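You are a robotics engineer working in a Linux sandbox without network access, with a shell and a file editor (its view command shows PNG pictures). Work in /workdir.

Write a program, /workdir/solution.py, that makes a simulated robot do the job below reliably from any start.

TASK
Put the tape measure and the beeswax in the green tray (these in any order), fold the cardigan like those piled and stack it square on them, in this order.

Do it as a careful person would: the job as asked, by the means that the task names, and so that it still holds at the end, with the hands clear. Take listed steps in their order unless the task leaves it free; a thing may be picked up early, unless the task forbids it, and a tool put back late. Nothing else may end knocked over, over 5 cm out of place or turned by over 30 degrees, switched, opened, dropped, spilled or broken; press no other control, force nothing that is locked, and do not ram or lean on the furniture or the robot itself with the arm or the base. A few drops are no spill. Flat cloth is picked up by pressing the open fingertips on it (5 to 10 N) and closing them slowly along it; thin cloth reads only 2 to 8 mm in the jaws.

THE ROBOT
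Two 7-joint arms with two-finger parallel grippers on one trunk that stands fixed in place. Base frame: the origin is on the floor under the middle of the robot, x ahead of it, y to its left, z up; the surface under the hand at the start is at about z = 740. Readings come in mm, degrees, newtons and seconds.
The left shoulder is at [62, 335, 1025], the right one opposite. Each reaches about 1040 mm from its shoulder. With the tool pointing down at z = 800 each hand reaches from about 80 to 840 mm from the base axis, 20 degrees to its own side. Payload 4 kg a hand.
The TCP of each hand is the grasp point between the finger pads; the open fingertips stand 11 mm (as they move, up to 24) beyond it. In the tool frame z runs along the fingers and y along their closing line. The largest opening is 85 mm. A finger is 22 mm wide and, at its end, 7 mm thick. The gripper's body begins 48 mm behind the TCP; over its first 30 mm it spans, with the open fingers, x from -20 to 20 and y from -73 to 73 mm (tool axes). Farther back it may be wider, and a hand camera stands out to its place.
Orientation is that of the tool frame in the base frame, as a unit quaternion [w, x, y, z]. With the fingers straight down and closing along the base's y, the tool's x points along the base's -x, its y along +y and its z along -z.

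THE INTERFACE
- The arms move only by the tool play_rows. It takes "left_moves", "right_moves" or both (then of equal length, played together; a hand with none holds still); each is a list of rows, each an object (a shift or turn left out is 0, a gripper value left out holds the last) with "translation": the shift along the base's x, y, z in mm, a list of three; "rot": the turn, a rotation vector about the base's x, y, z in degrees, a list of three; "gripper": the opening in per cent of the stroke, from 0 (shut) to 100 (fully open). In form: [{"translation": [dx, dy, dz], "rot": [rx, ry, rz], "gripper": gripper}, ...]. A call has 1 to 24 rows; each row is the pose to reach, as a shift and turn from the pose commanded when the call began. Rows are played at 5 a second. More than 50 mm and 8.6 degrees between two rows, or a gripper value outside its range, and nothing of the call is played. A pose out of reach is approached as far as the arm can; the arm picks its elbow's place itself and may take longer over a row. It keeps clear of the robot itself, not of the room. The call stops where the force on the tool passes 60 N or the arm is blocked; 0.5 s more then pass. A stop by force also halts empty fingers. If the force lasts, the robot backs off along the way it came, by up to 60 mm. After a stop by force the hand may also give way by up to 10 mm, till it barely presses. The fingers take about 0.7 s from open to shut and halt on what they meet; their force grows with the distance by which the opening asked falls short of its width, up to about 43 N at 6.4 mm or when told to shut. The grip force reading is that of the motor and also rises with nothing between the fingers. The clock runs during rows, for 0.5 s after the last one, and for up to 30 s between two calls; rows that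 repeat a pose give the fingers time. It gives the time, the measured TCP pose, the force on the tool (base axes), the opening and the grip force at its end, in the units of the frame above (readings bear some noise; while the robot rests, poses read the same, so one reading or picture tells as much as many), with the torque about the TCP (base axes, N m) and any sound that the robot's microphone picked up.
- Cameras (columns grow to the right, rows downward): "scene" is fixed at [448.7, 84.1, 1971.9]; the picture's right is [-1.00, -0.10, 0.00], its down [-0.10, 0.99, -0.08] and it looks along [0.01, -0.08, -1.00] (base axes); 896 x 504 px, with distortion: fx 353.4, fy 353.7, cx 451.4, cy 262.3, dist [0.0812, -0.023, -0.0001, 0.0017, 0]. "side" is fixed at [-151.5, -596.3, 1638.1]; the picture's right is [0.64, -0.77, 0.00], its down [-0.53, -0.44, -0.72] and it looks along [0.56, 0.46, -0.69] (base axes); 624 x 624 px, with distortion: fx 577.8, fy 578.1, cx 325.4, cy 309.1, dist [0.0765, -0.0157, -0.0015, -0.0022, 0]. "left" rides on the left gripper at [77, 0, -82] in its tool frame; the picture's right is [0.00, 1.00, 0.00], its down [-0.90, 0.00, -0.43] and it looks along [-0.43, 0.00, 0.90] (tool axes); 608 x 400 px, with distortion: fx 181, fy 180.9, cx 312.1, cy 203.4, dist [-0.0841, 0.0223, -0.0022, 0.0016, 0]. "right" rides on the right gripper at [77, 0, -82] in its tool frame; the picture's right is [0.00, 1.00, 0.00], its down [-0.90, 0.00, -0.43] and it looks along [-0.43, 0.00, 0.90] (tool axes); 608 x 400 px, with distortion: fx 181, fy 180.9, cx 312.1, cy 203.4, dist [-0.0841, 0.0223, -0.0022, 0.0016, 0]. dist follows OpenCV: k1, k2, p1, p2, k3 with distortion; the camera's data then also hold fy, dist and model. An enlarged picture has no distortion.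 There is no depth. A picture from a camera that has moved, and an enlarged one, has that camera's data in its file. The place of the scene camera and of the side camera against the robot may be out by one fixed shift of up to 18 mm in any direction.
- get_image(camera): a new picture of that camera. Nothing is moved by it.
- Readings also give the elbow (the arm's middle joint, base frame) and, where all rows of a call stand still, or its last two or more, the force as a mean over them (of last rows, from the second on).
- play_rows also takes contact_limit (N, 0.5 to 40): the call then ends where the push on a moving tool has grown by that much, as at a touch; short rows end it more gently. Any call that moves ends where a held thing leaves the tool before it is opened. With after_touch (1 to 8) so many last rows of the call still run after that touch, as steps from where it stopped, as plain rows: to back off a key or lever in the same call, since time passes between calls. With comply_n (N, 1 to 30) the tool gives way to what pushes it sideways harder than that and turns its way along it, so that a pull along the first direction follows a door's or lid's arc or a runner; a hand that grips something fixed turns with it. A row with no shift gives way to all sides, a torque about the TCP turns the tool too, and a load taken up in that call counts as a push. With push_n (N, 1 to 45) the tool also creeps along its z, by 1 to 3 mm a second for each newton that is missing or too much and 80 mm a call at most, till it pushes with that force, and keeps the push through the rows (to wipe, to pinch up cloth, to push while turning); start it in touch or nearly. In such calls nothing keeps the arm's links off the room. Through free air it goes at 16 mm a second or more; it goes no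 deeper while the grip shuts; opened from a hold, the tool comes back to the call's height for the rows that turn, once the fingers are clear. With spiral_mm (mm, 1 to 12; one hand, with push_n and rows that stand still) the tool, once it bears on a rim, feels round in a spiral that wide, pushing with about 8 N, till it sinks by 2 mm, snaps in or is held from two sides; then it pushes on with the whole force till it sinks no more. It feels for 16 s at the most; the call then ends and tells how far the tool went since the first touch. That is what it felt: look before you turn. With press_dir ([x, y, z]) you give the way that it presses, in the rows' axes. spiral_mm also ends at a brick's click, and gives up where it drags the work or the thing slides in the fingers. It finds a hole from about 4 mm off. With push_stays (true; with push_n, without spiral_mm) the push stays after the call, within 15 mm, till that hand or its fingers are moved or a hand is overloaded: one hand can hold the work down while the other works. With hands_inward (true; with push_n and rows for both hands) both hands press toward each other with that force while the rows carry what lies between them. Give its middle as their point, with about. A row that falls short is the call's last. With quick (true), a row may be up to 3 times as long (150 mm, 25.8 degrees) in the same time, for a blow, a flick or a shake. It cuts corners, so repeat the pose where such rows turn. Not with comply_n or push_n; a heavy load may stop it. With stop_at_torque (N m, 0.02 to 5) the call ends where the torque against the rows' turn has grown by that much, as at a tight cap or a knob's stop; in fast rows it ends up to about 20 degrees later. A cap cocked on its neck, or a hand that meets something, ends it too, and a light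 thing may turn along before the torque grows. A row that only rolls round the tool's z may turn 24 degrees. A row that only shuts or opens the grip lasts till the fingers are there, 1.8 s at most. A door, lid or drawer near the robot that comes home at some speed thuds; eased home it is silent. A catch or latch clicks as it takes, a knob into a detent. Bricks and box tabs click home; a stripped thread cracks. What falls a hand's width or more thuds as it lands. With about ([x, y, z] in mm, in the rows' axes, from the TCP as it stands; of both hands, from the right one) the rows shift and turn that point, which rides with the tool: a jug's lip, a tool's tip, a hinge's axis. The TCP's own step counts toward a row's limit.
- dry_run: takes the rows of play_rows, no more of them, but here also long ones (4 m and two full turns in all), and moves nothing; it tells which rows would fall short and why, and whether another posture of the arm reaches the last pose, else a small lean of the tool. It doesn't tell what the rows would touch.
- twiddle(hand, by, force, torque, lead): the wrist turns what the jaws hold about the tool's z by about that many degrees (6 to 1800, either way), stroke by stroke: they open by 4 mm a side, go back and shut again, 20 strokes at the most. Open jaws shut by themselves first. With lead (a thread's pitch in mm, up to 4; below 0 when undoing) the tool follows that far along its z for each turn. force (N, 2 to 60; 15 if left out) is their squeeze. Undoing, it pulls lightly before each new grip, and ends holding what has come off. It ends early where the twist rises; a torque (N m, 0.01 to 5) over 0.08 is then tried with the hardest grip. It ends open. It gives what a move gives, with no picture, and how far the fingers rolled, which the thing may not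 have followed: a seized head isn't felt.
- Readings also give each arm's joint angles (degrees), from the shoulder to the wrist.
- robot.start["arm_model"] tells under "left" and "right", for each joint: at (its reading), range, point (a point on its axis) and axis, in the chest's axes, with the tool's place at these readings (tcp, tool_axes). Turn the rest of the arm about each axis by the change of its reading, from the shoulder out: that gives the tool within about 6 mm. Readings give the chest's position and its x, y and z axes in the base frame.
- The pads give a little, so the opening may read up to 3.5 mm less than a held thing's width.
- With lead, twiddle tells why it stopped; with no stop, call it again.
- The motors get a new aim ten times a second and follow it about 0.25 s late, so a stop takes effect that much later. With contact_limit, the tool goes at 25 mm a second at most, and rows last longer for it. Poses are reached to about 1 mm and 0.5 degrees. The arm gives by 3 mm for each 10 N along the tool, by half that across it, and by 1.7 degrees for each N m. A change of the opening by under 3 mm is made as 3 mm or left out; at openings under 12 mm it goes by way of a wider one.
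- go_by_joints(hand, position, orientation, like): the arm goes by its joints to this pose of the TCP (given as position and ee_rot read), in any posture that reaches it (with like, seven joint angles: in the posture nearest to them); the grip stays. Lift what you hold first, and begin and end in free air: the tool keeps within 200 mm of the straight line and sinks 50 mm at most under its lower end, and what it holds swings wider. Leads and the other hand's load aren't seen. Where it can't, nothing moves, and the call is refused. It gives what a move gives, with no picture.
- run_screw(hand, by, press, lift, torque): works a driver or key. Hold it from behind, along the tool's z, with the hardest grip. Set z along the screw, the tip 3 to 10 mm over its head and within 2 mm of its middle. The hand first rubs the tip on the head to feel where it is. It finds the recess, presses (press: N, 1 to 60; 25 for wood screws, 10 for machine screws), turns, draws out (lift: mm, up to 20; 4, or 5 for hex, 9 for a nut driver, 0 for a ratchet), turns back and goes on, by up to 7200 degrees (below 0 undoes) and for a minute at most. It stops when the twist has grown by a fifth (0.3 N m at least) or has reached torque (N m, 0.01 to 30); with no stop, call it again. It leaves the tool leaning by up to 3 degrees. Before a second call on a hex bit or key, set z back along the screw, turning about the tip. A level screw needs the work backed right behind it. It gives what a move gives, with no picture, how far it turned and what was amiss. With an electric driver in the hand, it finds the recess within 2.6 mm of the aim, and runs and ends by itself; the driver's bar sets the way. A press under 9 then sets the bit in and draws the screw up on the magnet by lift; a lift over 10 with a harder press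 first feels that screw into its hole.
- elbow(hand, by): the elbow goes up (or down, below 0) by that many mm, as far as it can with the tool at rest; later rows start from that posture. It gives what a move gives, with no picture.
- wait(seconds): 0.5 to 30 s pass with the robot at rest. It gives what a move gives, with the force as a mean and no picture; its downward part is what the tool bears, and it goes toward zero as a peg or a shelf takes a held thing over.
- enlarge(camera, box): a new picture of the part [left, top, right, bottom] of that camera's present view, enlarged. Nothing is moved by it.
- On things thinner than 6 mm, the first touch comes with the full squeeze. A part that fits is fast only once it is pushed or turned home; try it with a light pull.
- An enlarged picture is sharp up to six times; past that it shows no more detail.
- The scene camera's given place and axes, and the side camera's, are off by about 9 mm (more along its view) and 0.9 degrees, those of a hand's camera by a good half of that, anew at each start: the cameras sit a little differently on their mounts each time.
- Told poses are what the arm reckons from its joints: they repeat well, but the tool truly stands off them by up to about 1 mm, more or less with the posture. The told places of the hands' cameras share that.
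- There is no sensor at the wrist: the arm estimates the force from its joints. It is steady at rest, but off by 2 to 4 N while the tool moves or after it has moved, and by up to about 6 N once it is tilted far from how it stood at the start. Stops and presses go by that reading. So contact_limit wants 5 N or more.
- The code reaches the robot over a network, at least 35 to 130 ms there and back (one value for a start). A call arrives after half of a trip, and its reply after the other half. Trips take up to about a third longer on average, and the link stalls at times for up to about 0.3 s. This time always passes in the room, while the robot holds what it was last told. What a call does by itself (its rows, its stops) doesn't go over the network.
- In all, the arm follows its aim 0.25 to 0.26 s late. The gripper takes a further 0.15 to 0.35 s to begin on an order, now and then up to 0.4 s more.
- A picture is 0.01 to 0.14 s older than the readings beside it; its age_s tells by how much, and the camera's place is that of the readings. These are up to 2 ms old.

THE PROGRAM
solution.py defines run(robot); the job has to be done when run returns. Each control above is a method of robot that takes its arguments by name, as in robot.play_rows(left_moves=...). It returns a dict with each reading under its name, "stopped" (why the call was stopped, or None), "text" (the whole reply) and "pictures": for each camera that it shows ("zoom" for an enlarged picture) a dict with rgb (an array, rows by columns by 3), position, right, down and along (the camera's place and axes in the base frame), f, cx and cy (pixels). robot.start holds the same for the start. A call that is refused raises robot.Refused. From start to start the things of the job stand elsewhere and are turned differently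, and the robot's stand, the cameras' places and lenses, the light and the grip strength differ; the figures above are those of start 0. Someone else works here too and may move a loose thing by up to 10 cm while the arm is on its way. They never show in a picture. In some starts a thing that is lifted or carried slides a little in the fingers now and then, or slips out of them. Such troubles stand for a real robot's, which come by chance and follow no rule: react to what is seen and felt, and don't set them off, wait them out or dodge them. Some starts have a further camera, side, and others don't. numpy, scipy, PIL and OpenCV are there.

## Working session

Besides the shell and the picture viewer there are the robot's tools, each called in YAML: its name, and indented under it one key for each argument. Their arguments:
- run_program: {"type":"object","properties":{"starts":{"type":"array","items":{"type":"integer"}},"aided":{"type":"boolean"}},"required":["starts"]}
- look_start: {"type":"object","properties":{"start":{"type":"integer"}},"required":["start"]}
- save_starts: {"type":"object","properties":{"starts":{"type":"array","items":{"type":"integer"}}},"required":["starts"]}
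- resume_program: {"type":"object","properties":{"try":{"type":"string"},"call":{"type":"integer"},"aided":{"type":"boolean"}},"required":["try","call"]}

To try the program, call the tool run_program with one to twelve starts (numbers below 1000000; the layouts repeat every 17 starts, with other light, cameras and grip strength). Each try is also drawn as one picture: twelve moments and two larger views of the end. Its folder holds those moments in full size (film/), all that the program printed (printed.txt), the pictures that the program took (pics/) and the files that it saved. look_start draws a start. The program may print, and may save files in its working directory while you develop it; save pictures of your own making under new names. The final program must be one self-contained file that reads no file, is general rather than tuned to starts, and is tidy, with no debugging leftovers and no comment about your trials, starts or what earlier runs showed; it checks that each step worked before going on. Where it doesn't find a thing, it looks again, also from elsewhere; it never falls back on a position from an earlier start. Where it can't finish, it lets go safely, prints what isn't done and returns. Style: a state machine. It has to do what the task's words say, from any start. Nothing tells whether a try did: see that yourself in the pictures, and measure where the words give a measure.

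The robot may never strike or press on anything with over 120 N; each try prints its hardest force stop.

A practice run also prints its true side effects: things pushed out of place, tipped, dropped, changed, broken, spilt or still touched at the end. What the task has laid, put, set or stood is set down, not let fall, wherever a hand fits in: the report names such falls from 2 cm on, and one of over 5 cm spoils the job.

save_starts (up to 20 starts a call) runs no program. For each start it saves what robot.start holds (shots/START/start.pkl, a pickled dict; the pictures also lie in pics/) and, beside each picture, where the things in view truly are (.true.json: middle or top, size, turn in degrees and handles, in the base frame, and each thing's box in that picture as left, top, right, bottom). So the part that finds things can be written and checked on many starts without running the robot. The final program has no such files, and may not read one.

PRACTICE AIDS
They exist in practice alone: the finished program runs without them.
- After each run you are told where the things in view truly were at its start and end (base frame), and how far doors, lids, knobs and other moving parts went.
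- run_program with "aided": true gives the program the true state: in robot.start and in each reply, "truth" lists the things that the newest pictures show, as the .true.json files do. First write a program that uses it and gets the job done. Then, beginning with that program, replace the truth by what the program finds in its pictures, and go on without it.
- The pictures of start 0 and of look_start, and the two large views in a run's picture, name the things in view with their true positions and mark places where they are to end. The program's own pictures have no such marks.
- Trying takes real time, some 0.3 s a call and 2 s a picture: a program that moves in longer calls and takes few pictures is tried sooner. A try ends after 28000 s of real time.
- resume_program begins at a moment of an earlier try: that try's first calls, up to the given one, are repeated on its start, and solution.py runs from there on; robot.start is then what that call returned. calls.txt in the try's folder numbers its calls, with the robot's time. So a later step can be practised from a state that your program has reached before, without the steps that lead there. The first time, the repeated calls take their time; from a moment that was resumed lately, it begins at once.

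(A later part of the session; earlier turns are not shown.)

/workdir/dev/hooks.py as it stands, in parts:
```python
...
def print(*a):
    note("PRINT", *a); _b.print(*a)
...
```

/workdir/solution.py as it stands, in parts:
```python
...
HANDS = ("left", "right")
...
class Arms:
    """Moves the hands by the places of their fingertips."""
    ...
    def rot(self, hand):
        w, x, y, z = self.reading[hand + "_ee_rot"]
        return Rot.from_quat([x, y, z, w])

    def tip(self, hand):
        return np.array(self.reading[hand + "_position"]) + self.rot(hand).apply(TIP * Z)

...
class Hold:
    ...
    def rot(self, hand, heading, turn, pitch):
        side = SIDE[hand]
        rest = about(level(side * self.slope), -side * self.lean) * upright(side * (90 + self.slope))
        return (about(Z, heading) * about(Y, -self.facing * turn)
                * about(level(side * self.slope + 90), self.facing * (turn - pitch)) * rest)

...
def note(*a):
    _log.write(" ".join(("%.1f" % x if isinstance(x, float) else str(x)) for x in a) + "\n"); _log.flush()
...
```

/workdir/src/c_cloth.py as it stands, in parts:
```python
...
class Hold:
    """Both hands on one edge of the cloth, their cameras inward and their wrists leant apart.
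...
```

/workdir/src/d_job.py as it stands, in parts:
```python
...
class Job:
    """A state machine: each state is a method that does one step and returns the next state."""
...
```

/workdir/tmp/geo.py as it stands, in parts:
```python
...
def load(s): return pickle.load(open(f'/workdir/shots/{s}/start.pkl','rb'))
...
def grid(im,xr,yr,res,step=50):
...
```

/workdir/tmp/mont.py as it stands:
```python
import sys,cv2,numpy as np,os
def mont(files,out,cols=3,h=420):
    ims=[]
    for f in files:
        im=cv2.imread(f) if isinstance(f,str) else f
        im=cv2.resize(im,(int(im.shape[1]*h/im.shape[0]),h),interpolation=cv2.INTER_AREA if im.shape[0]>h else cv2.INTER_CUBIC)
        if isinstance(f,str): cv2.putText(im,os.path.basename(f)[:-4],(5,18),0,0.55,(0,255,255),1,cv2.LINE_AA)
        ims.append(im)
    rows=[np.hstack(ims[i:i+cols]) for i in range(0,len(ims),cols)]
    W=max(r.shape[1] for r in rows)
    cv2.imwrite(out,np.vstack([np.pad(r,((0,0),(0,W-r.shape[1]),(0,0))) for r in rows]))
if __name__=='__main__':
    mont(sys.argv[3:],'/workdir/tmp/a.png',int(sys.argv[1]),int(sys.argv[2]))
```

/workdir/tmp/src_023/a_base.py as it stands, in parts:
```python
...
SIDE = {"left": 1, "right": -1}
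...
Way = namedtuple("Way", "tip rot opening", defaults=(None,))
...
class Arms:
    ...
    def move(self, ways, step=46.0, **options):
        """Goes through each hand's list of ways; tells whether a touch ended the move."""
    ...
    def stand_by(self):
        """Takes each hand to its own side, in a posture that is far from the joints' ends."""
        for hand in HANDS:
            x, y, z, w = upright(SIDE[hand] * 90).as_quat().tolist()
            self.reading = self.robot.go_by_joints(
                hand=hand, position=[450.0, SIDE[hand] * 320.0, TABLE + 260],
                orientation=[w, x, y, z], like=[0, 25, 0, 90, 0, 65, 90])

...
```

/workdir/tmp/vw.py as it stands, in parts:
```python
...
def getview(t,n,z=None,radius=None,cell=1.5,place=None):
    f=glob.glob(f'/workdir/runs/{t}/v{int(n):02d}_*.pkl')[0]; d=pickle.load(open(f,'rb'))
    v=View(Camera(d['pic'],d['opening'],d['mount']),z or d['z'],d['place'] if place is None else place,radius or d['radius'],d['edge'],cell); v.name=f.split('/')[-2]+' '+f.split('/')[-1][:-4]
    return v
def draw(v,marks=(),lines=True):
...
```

```bash
cd /workdir && cat > dev/pz.py <<'E'

_pinch = Arms.pinch
def _tell(arms, tag):
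    for h in HANDS:
        r = arms.rot(h)
        note("   POSE", tag, h, arms.tip(h), "y", 100 * r.apply(Y), "z", 100 * r.apply(Z), "q", np.array(arms.reading[h + "_joint angles"]), "F", np.array(arms.reading[h + "_wrist_force"]), "T", 10 * np.array(arms.reading[h + "_wrist_torque"]))
def _pics(arms, tag):
    _J["n"] += 1
    for h in HANDS:
        r = arms.robot.enlarge(camera=h, box=[222, 190, 402, 370]); cv2.imwrite("z%02d_%s_%s.png" % (_J["n"], tag, h), r["pictures"]["zoom"]["rgb"][:, :, ::-1])
def _pinch2(self, inward, opening):
    _tell(self, "before"); _pics(self, "before")
    ok = _pinch(self, inward, opening)
    _tell(self, "after"); _pics(self, "after")
    raise SystemExit
Arms.pinch = _pinch2
E
python3 build.py from=025_start3:fold_in_half extra=probe,pz; sed -i 's/raise SystemExit/_J["job"].folded = False; STOP_AT.extend(STATES); raise Trouble("probe")/' solution.py; python3 tmp/vw.py 025_start14:20 025_start0:stack 025_start12:stack h=225 c=8 r=150
```

```text
025_start3 resume at call 126 t 200.5
```

resume_program:
  try: "025_start3"
  call: 126

```text
start 3: the program ran to its end; ended at 217 s after 14 calls; force stops 0; side effects: none; picture: runs/026_start3/film.png
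truly, at the start (base frame, mm): tape measure middle [438.0, -428.0, 751.0], turned -63.0 degrees; green tray top [734.0, -451.0, 745.0], turned -16.0 degrees; beeswax middle [446.0, -312.0, 750.0], turned 94.0 degrees; grey cardigan middle [574.0, -90.0, 742.0], its own corners (two of the hem, then the upper outer ends) [[463.0, 260.0, 746.0], [483.0, -446.0, 746.0], [720.0, -250.0, 741.0], [711.0, 78.0, 741.0]], the middle of its top edge [757.0, -85.0, 742.0], 100% lying open; green tray middle [734.0, -451.0, 752.0], turned -16.0 degrees
truly, at the end (base frame, mm): tape measure middle [742.0, -415.0, 756.0], turned -109.0 degrees; green tray top [734.0, -451.0, 745.0], turned -16.0 degrees; beeswax middle [724.0, -485.0, 755.0], turned 78.0 degrees; grey cardigan middle [566.0, -106.0, 750.0], its own corners (two of the hem, then the upper outer ends) [[472.0, -76.0, 753.0], [469.0, -125.0, 749.0], [467.0, -117.0, 767.0], [471.0, -97.0, 756.0]], the middle of its top edge [419.0, -110.0, 742.0], 41% lying open; folded cardigan middle [740.0, 233.0, 778.0], turned -89.0 degrees; folded cardigan middle [746.0, 241.0, 753.0], turned -91.0 degrees; green tray middle [734.0, -451.0, 752.0], turned -16.0 degrees
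fold_in_half: probe
Not done: the cardigan is not folded.
Not done: the cardigan is not stacked square on the pile.
```

```bash
cd /workdir; grep -E "POSE|push_n" runs/026_start3/log.txt | cut -c1-230; cp tmp/a.png tmp/c.png; python3 - <<'E'
exec(open('/workdir/tmp/vw.py').read().split("if __name__")[0])
mont([cv2.resize(cv2.imread(f),(450,450)) for f in sorted(glob.glob('/workdir/runs/026_start3/z*.png'))],'/workdir/tmp/a.png',4,450)
E
```

```text
   POSE before left [432.7 -38.  751.1] y [-90.4  42.8   0.4] z [-14.8 -30.4 -94.1] q [ 21.9  48.5 -16.6  95.1 -12.5  35.8  92.5] F [ 0.6 -1.   0.1] T [-0.1  0.   0.5]
   POSE before right [ 431.7 -179.7  751. ] y [90.5 42.4 -0.7] z [-15.1  30.6 -94. ] q [ -3.1  42.5 -13.9 110.6 -16.5  35.3 121.4] F [ 1.6  1.3 -0.3] T [0.  2.4 1.8]
    play t=207.2 n=10 ('push_n', 7.5)  | l [448. -47. 749.] miss 3 F[-3.  2.  8.] w0.0 gf21 | r [ 447. -171.  749.] miss 3 F[-0. -0.  8.] w3.3 gf26
   POSE after left [447.7 -47.3 748.7] y [-90.6  42.4  -0. ] z [-14.2 -30.2 -94.3] q [ 22.8  50.1 -15.9  91.3 -11.8  37.7  91.5] F [-3.   2.   7.7] T [-1.7 -0.9  3.1]
   POSE after right [ 447.1 -170.7  749. ] y [90.8 42.  -0.5] z [-14.7  30.7 -94. ] q [ -1.8  43.8 -13.6 107.5 -16.3  36.5 119.9] F [-0.5 -0.4  8.3] T [-0.9  0.9  1.6]
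```

View /workdir/tmp/a.png

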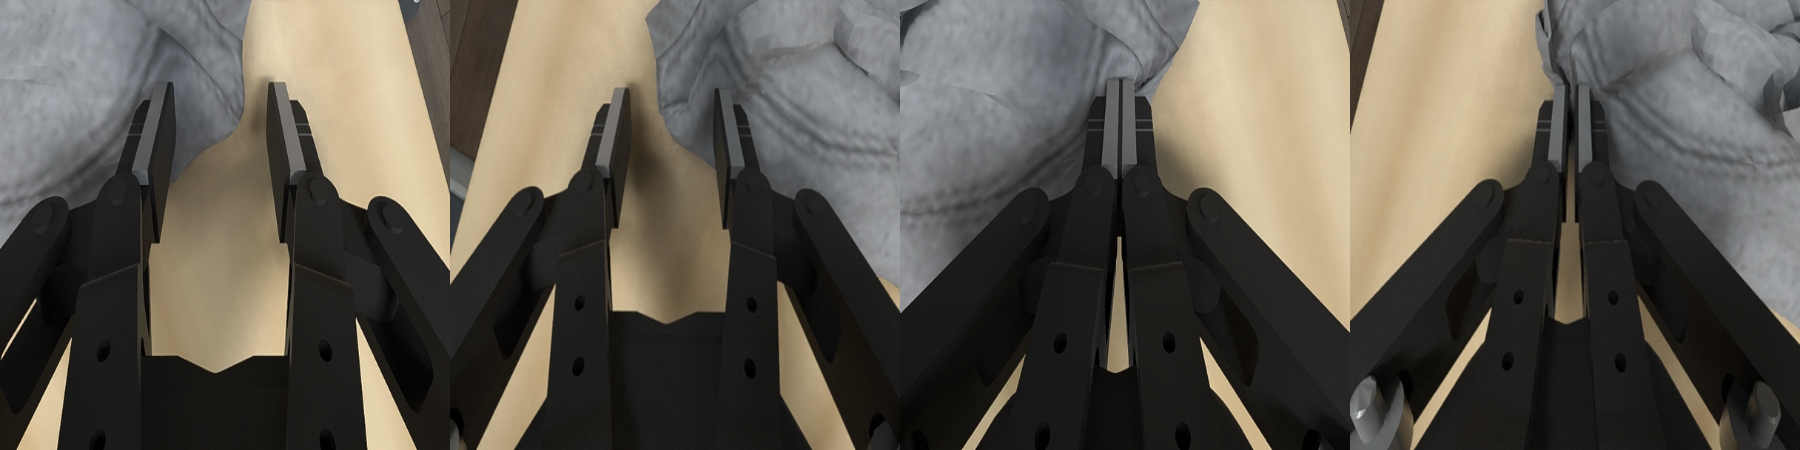

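View /workdir/tmp/c.png

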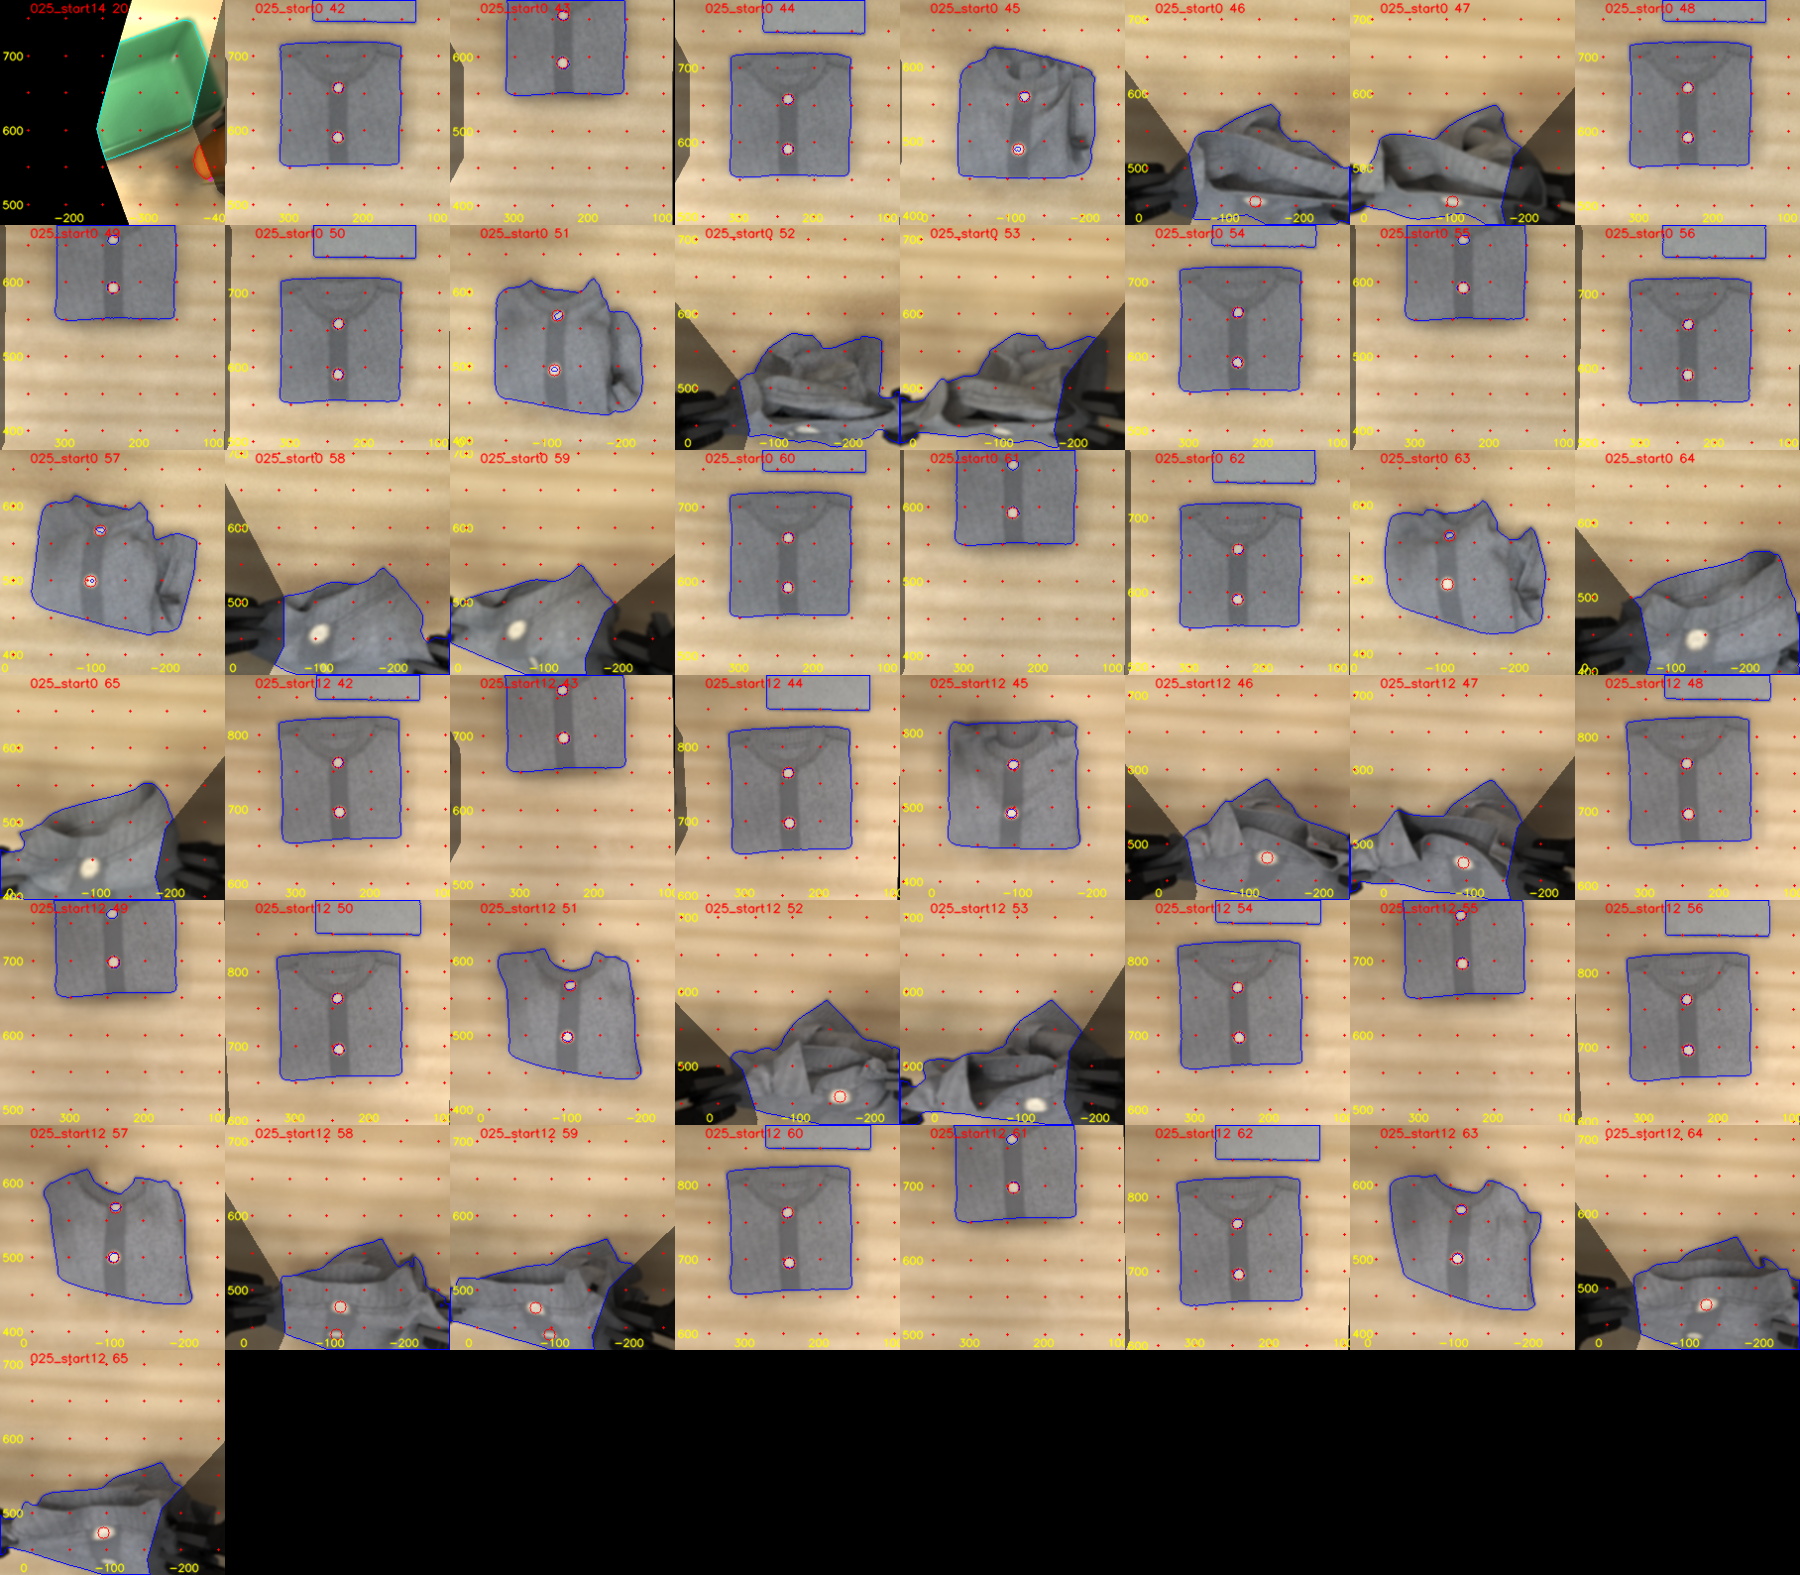

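```bash
cd /workdir && cat > tmp/hem.py <<'E'
exec(open('/workdir/tmp/vw.py').read().split("if __name__")[0])
import re
ims=[]; H=225
for d in sorted(x for a in sys.argv[1:] for x in glob.glob(f'/workdir/runs/{a}*')):
    t=d.split('/')[-1]; L=open(d+'/log.txt').read().split('\n'); st=''
    for i,l in enumerate(L):
        if l.startswith('  view'): n,st=l.split()[1][1:].split('_',1)
        if 'push_n' in l and st=='stack':
            P=np.array([[float(x) for x in m.split()] for k in (i-1,i) for m in re.findall(r'\| [lr] \[([^\]]*)\]',L[k])])
            v=getview(t+'/',n,750,125,250/H); v.name=t[4:]+' '+' '.join(re.findall(r'w(\d+\.\d)',l)); im=draw(v,lines=False)
            for k,p in enumerate(P):
                a,b=(v.grid[-1,-1]-p[:2])/v.cell; cv2.circle(im,(int(b),int(a)),3,(255,0,0) if k<len(P)/2 else (0,0,255),1)
            ims.append(im)
            for k in (1,2):
                try: v=getview(t+'/',int(n)+k,None,125,250/H,P[2:].mean(0)-[55,0,0]); v.name=''; ims.append(draw(v,lines=False))
                except Exception: ims.append(im*0)
            fs=sorted(glob.glob(f'{d}/v*_check_stack.pkl'))
            if fs: v=getview(t+'/',fs[0].split('/')[-1][1:3],None,125,250/H); v.name=''; ims.append(draw(v,lines=False))
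            else: ims.append(im*0)
            break
mont(ims,'/workdir/tmp/a.png',8,H)
E
python3 tmp/hem.py 025
```

```text
(no output)
```

View /workdir/tmp/a.png

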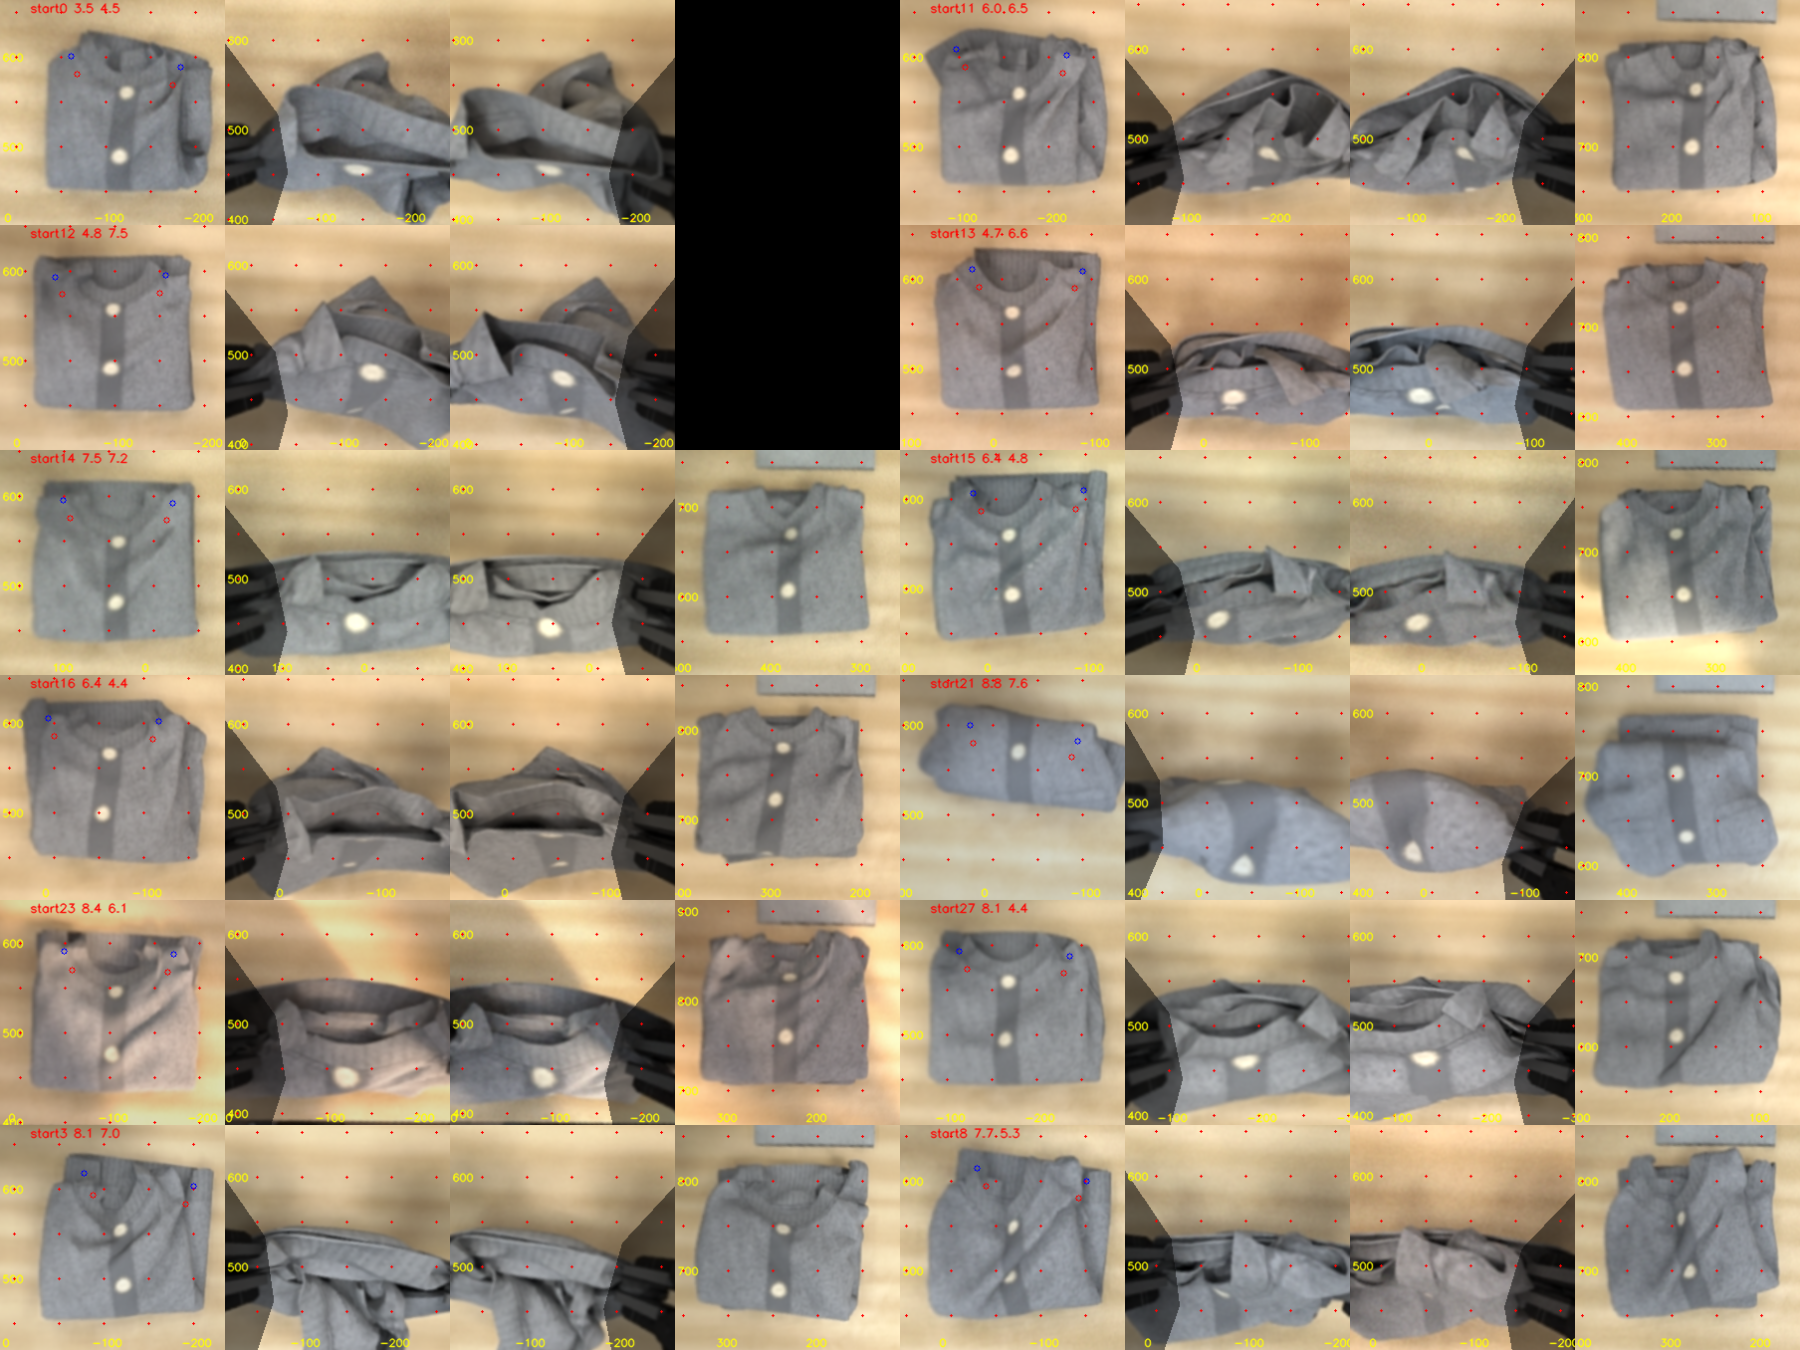

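```bash
cd /workdir && cat > tmp/strip.py <<'E'
"""strip.py RUN: left side done | strip | hem in the half fold"""
exec(open('/workdir/tmp/vw.py').read().split("if __name__")[0])
import re
ims=[]; H=300
for d in sorted(x for a in sys.argv[1:] for x in glob.glob(f'/workdir/runs/{a}*')):
    t=d.split('/')[-1]; fs=sorted(glob.glob(f'{d}/v*_fold_sides.pkl')); hs=sorted(glob.glob(f'{d}/v*_fold_in_half.pkl'))
    if not hs: continue
    N=lambda f:f.split('/')[-1][1:3]; ys=[pickle.load(open(f,'rb'))['place'] for f in fs]
    k=[i for i in range(len(fs)) if ys[i][1]<ys[0][1]-50][0]; c=ys[0]-[0,50,0]
    for n,w in ((N(fs[1]),(10,215)),(N(fs[k]),(70,290)),(N(hs[0]),(62,237))):
        v=getview(t+'/',n,None,200,400/H,c); v.name=''; im=draw(v,lines=False)
        for y in (-80,0,80): im[::3,int(H/2+y*H/400)]=(0,0,255)
        ims.append(im[:,w[0]:w[1]].copy())
    cv2.putText(ims[-3],t[4:],(30,12),0,0.45,(0,0,255),1,cv2.LINE_AA)
    ims[-3:]=[np.hstack(ims[-3:])]
while len(ims)%3: ims.append(ims[0]*0)
cv2.imwrite('/workdir/tmp/a.png',np.vstack([np.hstack(ims[i:i+3]) for i in range(0,len(ims),3)]))
E
python3 tmp/strip.py 025; python3 - <<'E'
import pickle
s=pickle.load(open('/workdir/shots/0/start.pkl','rb'))
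for h in ('left','right'):
    m=s['arm_model'][h]; J=m['joints'] if 'joints' in m else m
    print(h,[j['range'] for j in J] if isinstance(J,list) else m)
E
grep -h FURTHER runs/025_*/log.txt | awk '{printf "%s ", $2}'
```

```text
left {'at': [22.12, 23.64, -17.32, 75.71, 6.88, 81.7, 140.99], 'range': [[-175.0, 175.0], [-126.0, 126.0], [-175.0, 175.0], [2.0, 145.0], [-175.0, 175.0], [-117.0, 117.0], [-175.0, 175.0]], 'point': [[60.0, 330.0, -128.4], [62.0, 335.0, 0.0], [142.6, 309.1, 192.7], [216.8, 272.4, 386.2], [373.0, 137.4, 356.8], [454.3, 71.2, 341.5], [454.0, 71.0, 174.0]], 'axis': [[0.0, 0.0, -1.0], [0.3765, 0.9264, 0.0], [0.3715, -0.151, 0.9161], [0.6121, 0.7817, -0.1194], [0.7682, -0.6237, -0.1448], [0.6302, 0.7764, -0.0009], [-0.0009, -0.0005, -1.0]], 'slides': [False, False, False, False, False, False, False], 'tcp': [453.9, 70.9, 32.0], 'tool_axes': [[-1.0, 0.001, 0.0009], [0.001, 1.0, -0.0005], [-0.0009, -0.0005, -1.0]]}
right {'at': [-40.3, 31.82, -79.29, 83.97, 31.22, 89.47, 142.53], 'range': [[-175.0, 175.0], [-126.0, 126.0], [-175.0, 175.0], [2.0, 145.0], [-175.0, 175.0], [-117.0, 117.0], [-175.0, 175.0]], 'point': [[60.0, -330.0, -128.4], [56.5, -334.1, 0.0], [137.0, -410.7, 178.8], [218.3, -478.1, 360.8], [380.5, -347.1, 362.4], [464.5, -282.6, 361.5], [464.6, -282.3, 194.1]], 'axis': [[0.0, 0.0, 1.0], [0.6468, 0.7626, 0.0], [-0.4022, 0.3411, -0.8497], [-0.5165, 0.6817, 0.5181], [-0.794, -0.6078, 0.0082], [-0.6078, 0.7941, -0.0001], [-0.001, -0.0006, 1.0]], 'slides': [False, False, False, False, False, False, False], 'tcp': [464.7, -282.3, 52.0], 'tool_axes': [[-1.0, 0.0006, -0.001], [0.0006, 1.0, 0.0006], [0.001, 0.0006, -1.0]]}
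-13.0 -22.0 -16.0 -1.0 -7.0 -4.0 -10.0 14.0 -1.0 2.0 -4.0 11.0 23.0 23.0 -1.0 23.0 14.0 14.0 -4.0 -1.0 29.0 -7.0 14.0 2.0 
```

View /workdir/tmp/a.png

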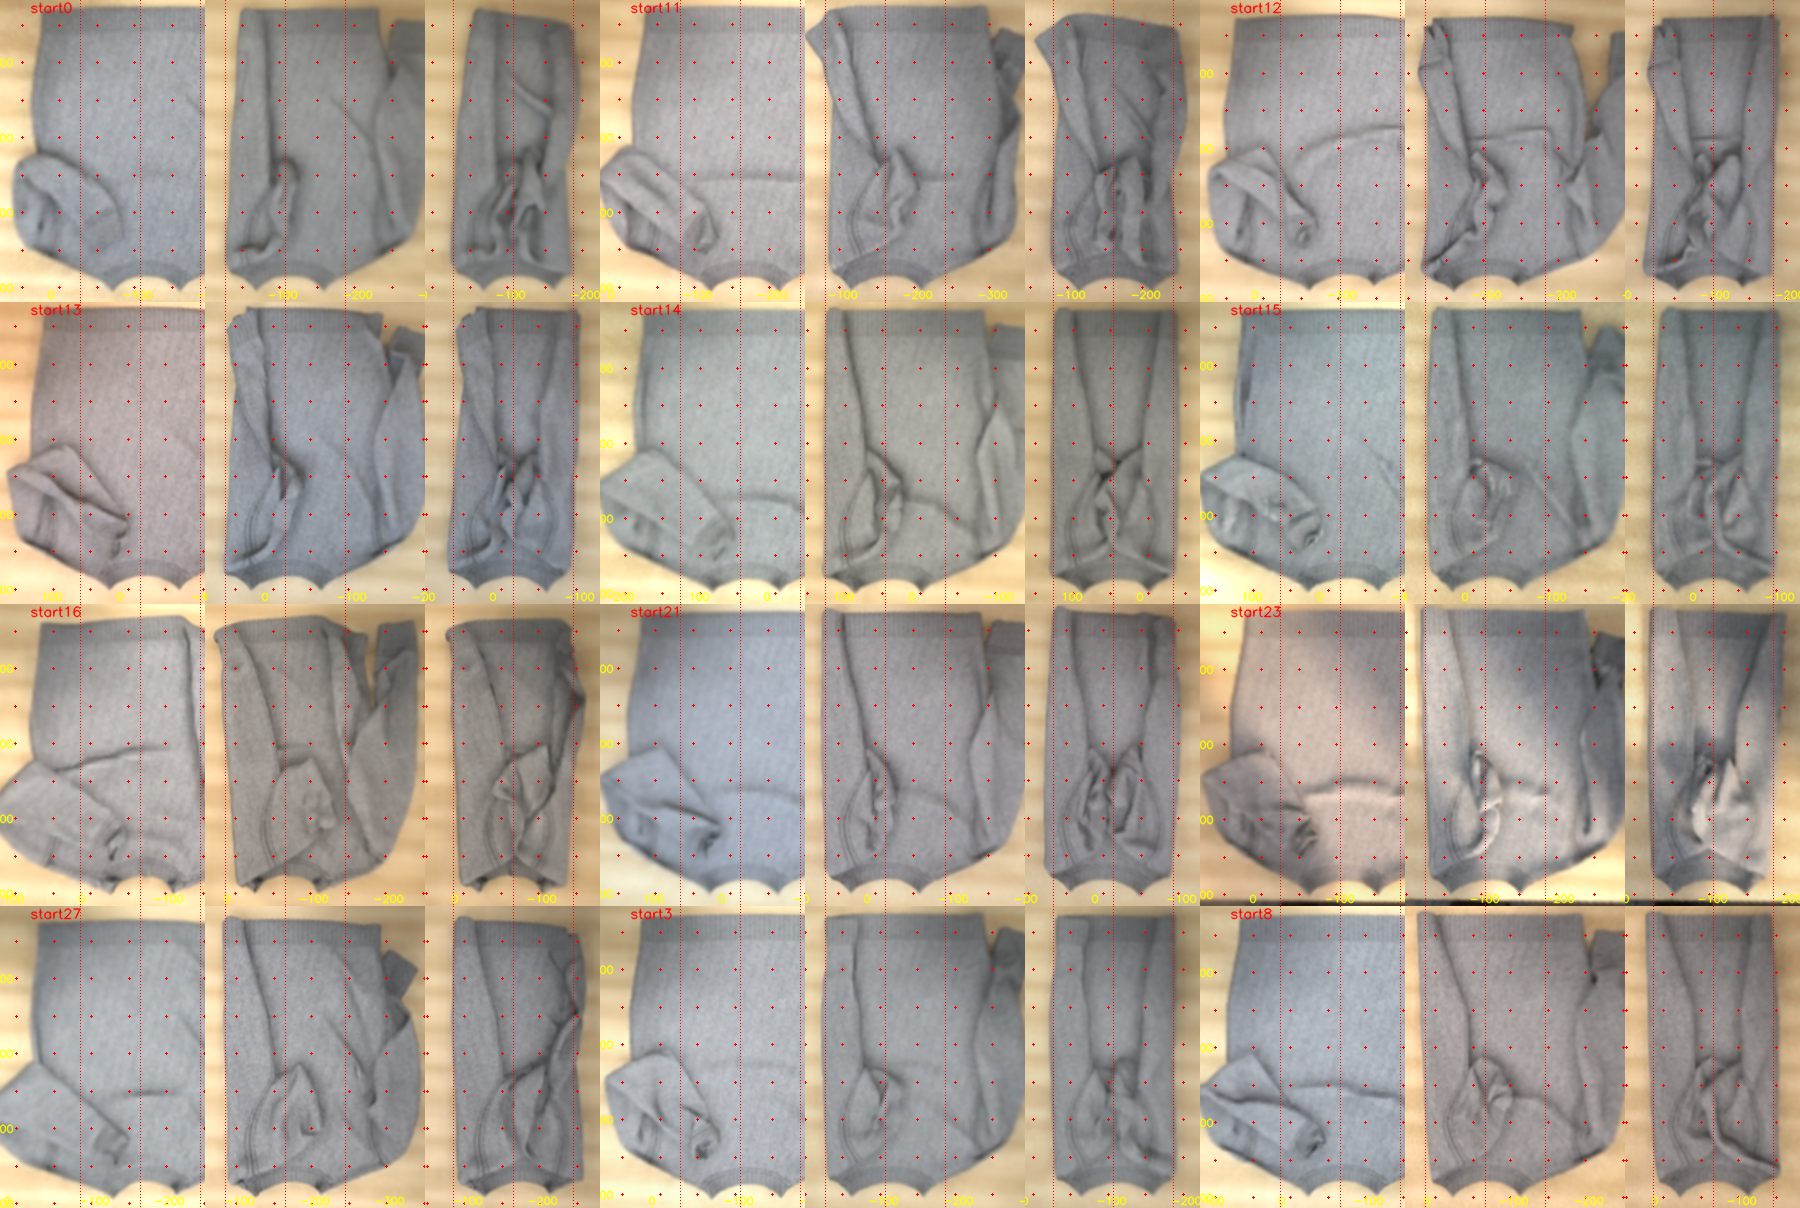

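```bash
cd /workdir && cat > dev/span.py <<'E'

def _survey(self):
    arms = self.arms; arms.stand_by()
    for facing, slope, lean, pitch, x, y in ((1,12,22,-5,590,-20),(1,0,20,-5,590,-20),(1,0,24,-5,590,-20),(1,0,28,-5,590,-20),(1,0,24,-5,850,330),(-1,25,20,0,440,-20),(-1,8,20,0,440,-20),(-1,8,24,0,440,-20),(-1,0,24,0,440,-160),(-1,8,24,0,440,-160)):
        hold = Hold(arms, facing, slope, lean)
        def ways(s): return {h: [Way(np.array([x, y + SIDE[h] * s, 880.0]), hold.rot(h, 0, 0, pitch), 56)] for h in HANDS}
        arms.move(ways(90))
        s = 70
        rows = {h: [] for h in HANDS}
        for s in range(66, 22, -2):
            for h in HANDS: rows[h].append({"translation": [0, -SIDE[h] * (90 - s), 0]})
        r = arms.robot.dry_run(left_moves=rows["left"], right_moves=rows["right"])
        note(facing, slope, lean, x, y, r["text"][:260].replace("\n", " / "))
Job.survey = _survey
E
python3 build.py extra=span
```

```text
(no output)
```

run_program:
  starts: [1]
  aided: true

```text
start 1: the program ran to its end; ended at 28 s after 22 calls; force stops 0; side effects: none; picture: runs/027_start1/film.png
truly, at the start (base frame, mm): tape measure middle [382.0, -326.0, 751.0], turned 42.0 degrees; green tray top [655.0, -370.0, 745.0], turned 2.0 degrees; beeswax middle [390.0, -212.0, 750.0], turned 82.0 degrees; grey cardigan middle [524.0, 10.0, 742.0], its own corners (two of the hem, then the upper outer ends) [[392.0, 352.0, 746.0], [455.0, -351.0, 746.0], [680.0, -141.0, 741.0], [650.0, 186.0, 741.0]], the middle of its top edge [706.0, 26.0, 742.0], 100% lying open; folded cardigan middle [690.0, 334.0, 778.0], turned -89.0 degrees; folded cardigan middle [696.0, 342.0, 753.0], turned -91.0 degrees; green tray middle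 [655.0, -370.0, 752.0], turned 2.0 degrees
truly, at the end (base frame, mm): tape measure middle [382.0, -326.0, 751.0], turned 42.0 degrees; green tray top [655.0, -370.0, 745.0], turned 2.0 degrees; beeswax middle [390.0, -212.0, 750.0], turned 82.0 degrees; grey cardigan middle [524.0, 10.0, 742.0], its own corners (two of the hem, then the upper outer ends) [[392.0, 352.0, 746.0], [455.0, -351.0, 746.0], [680.0, -141.0, 741.0], [650.0, 186.0, 741.0]], the middle of its top edge [706.0, 26.0, 742.0], 100% lying open; green tray middle [655.0, -370.0, 752.0], turned 2.0 degrees; orange shorts middle [625.0, -544.0, 782.0], its own corners (two of the hem, then the upper outer ends) [[577.0, -517.0, 741.0], [612.0, -601.0, 741.0], [663.0, -569.0, 744.0], [662.0, -519.0, 741.0]], the middle of its top edge [699.0, -525.0, 742.0], 19% lying open
Not done: the tape measure is not in the tray.
Not done: the beeswax is not in the tray.
Not done: the cardigan is not folded.
Not done: the cardigan is not stacked square on the pile.
```

```bash
cd /workdir && grep -v "play t\|STATE\|PRINT" runs/027_start1/log.txt | cut -c1-300
```

```text
1 12 22 590 -20 every row is in reach
1 0 20 590 -20 every row is in reach
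1 0 24 590 -20 every row is in reach
1 0 28 590 -20 every row is in reach
1 0 24 850 330 right hand would fall short: row 22 (row 22: joint 4 at its end (1 is at the shoulder); short by 4.0 mm and 0.0 degrees; no clear posture reaches the last pose from here)
-1 25 20 440 -20 every row is in reach
-1 8 20 440 -20 every row is in reach
-1 8 24 440 -20 every row is in reach
-1 0 24 440 -160 every row is in reach
-1 8 24 440 -160 every row is in reach
  mounts {'left': array([0., 0., 0., 0., 0., 0.]), 'right': array([0., 0., 0., 0., 0., 0.])} edge 0.0 middle [550.   0.   0.] pile None
END call 22 t 27.8 real 41
```

```bash
cd /workdir && cat > dev/span.py <<'E'

def _survey(self):
    arms = self.arms; arms.stand_by()
    for facing, slope, lean, pitch, x, y in ((1,12,22,-5,590,-20),(1,0,20,-5,590,-20),(1,0,24,-5,590,-20),(1,0,28,-5,590,-20),(-1,25,20,0,440,-20),(-1,8,20,0,440,-20),(-1,8,24,0,440,-20),(-1,8,24,0,440,-160)):
        hold = Hold(arms, facing, slope, lean)
        def ways(s): return {h: [Way(np.array([x, y + SIDE[h] * s, 880.0]), hold.rot(h, 0, 0, pitch), 56)] for h in HANDS}
        arms.move(ways(90)); arms.move(ways(62))
        hit = arms.move(ways(22), step=3, contact_limit=5)
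        note(facing, slope, lean, x, y, hit, (arms.tip("left") - arms.tip("right")) / 2, arms.reading["stopped"])
        arms.move(ways(90))
Job.survey = _survey
E
python3 build.py extra=span
```

```text
(no output)
```

run_program:
  starts: [1]
  aided: true

```text
start 1: the program ran to its end; ended at 58 s after 34 calls; force stops 0; side effects: none; picture: runs/028_start1/film.png
truly, at the start (base frame, mm): tape measure middle [382.0, -326.0, 751.0], turned 42.0 degrees; green tray top [655.0, -370.0, 745.0], turned 2.0 degrees; beeswax middle [390.0, -212.0, 750.0], turned 82.0 degrees; grey cardigan middle [524.0, 10.0, 742.0], its own corners (two of the hem, then the upper outer ends) [[392.0, 352.0, 746.0], [455.0, -351.0, 746.0], [680.0, -141.0, 741.0], [650.0, 186.0, 741.0]], the middle of its top edge [706.0, 26.0, 742.0], 100% lying open; folded cardigan middle [690.0, 334.0, 778.0], turned -89.0 degrees; folded cardigan middle [696.0, 342.0, 753.0], turned -91.0 degrees; green tray middle [655.0, -370.0, 752.0], turned 2.0 degrees
truly, at the end (base frame, mm): tape measure middle [382.0, -326.0, 751.0], turned 42.0 degrees; green tray top [655.0, -370.0, 745.0], turned 2.0 degrees; beeswax middle [390.0, -212.0, 750.0], turned 82.0 degrees; grey cardigan middle [524.0, 10.0, 742.0], its own corners (two of the hem, then the upper outer ends) [[392.0, 352.0, 746.0], [455.0, -351.0, 746.0], [680.0, -141.0, 741.0], [650.0, 186.0, 741.0]], the middle of its top edge [706.0, 26.0, 742.0], 100% lying open; green tray middle [655.0, -370.0, 752.0], turned 2.0 degrees; orange shorts middle [625.0, -544.0, 782.0], its own corners (two of the hem, then the upper outer ends) [[577.0, -517.0, 741.0], [612.0, -601.0, 741.0], [663.0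, -569.0, 744.0], [662.0, -519.0, 741.0]], the middle of its top edge [699.0, -525.0, 742.0], 19% lying open
Not done: the tape measure is not in the tray.
Not done: the beeswax is not in the tray.
Not done: the cardigan is not folded.
Not done: the cardigan is not stacked square on the pile.
```

```bash
cd /workdir && grep -v "play t\|STATE\|PRINT" runs/028_start1/log.txt | cut -c1-140
```

```text
1 12 22 590 -20 True [-0.5 39.9 -0.6] stopped in row 11 (left hand): the force on the tool changed by as much as was asked (hand on the othe
1 0 20 590 -20 True [ 0.2 47.1 -0.2] stopped in row 7 (left hand): the force on the tool changed by as much as was asked (hand on the other 
1 0 24 590 -20 True [-0.2 36.2  0.2] stopped in row 12 (left hand): the force on the tool changed by as much as was asked (hand on the other
1 0 28 590 -20 True [-0.3 25.8  0.1] stopped in row 14 (right hand): the force on the tool changed by as much as was asked (hand on the othe
-1 25 20 440 -20 True [-0.4 47.1  0.1] stopped in row 8 (right hand): the force on the tool changed by as much as was asked (hand on the oth
-1 8 20 440 -20 True [ 0.3 47.4  0.6] stopped in row 8 (right hand): the force on the tool changed by as much as was asked (hand on the othe
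-1 8 24 440 -20 True [-0.3 36.9 -0.1] stopped in row 11 (left hand): the force on the tool changed by as much as was asked (hand on the othe
-1 8 24 440 -160 True [-0.3 36.6  0.1] stopped in row 12 (right hand): the force on the tool changed by as much as was asked (hand on the ot
  mounts {'left': array([0., 0., 0., 0., 0., 0.]), 'right': array([0., 0., 0., 0., 0., 0.])} edge 0.0 middle [550.   0.   0.] pile None
END call 34 t 57.7 real 83
```

```bash
cd /workdir && head -c 300 dev/e{5,6,7,8,9,10}.py | grep -v "^$" | grep -i '==>\|"""\|#' | cut -c1-200; sed -n '/STATE stack/,/PRINT/p' runs/025_start12/log.txt | grep -B1 -A1 push_n | head -3 | cut -c1-170; for s in 0 16 14 13 23 27; do sed -n '/STATE stack/,/PRINT/p' runs/025_start$s/log.txt | grep push_n | head -1 | cut -c45-170; done
```

```text
==> dev/e5.py <==
==> dev/e6.py <==
==> dev/e7.py <==
==> dev/e8.py <==
==> dev/e9.py <==
==> dev/e10.py <==
    play t=214.5 n=10  | l [594. -34. 753.] miss 1 F[0. 1. 2.] w56.4 gf0 | r [ 596. -157.  752.] miss 1 F[ 2. -1.  0.] w56.4 gf0
    play t=217.0 n=10 ('push_n', 9.877083008222796)  | l [575. -41. 755.] miss 5 F[4. 2. 9.] w4.8 gf31 | r [ 576. -150.  752.] miss 4 F[ 3. -1.  9.] w7.5 gf23
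    play t=219.0 n=7  | l [481. -37. 877.] miss 9 F[1. 0. 0.] w4.8 gf31 | r [ 482. -154.  878.] miss 7 F[ 2. -1. -2.] w7.2 gf21
1071046)  | l [582. -68. 752.] miss 4 F[-0.  2.  8.] w3.5 gf43 | r [ 569. -175.  749.] miss 5 F[ 4. -1.  9.] w4.5 gf43
159174)  | l [586.  -0. 751.] miss 5 F[2. 1. 8.] w6.4 gf27 | r [ 583. -110.  753.] miss 3 F[ 1. -1.  9.] w4.4 gf42
627394)  | l [575.  94. 753.] miss 4 F[ 4. -0.  9.] w7.5 gf18 | r [573. -14. 754.] miss 5 F[ 1.  1. 10.] w7.2 gf22
7539076)  | l [591.  26. 753.] miss 3 F[2. 1. 9.] w4.7 gf38 | r [590. -81. 750.] miss 6 F[ 1. -2.  9.] w6.6 gf20
3596326)  | l [570. -58. 753.] miss 6 F[ 2.  1. 11.] w8.4 gf21 | r [ 567. -165.  755.] miss 4 F[ 4. -1. 11.] w6.1 gf14
389447)  | l [ 573. -122.  753.] miss 5 F[ 4. -1.  9.] w8.1 gf38 | r [ 568. -230.  753.] miss 4 F[3. 0. 8.] w4.4 gf44
```

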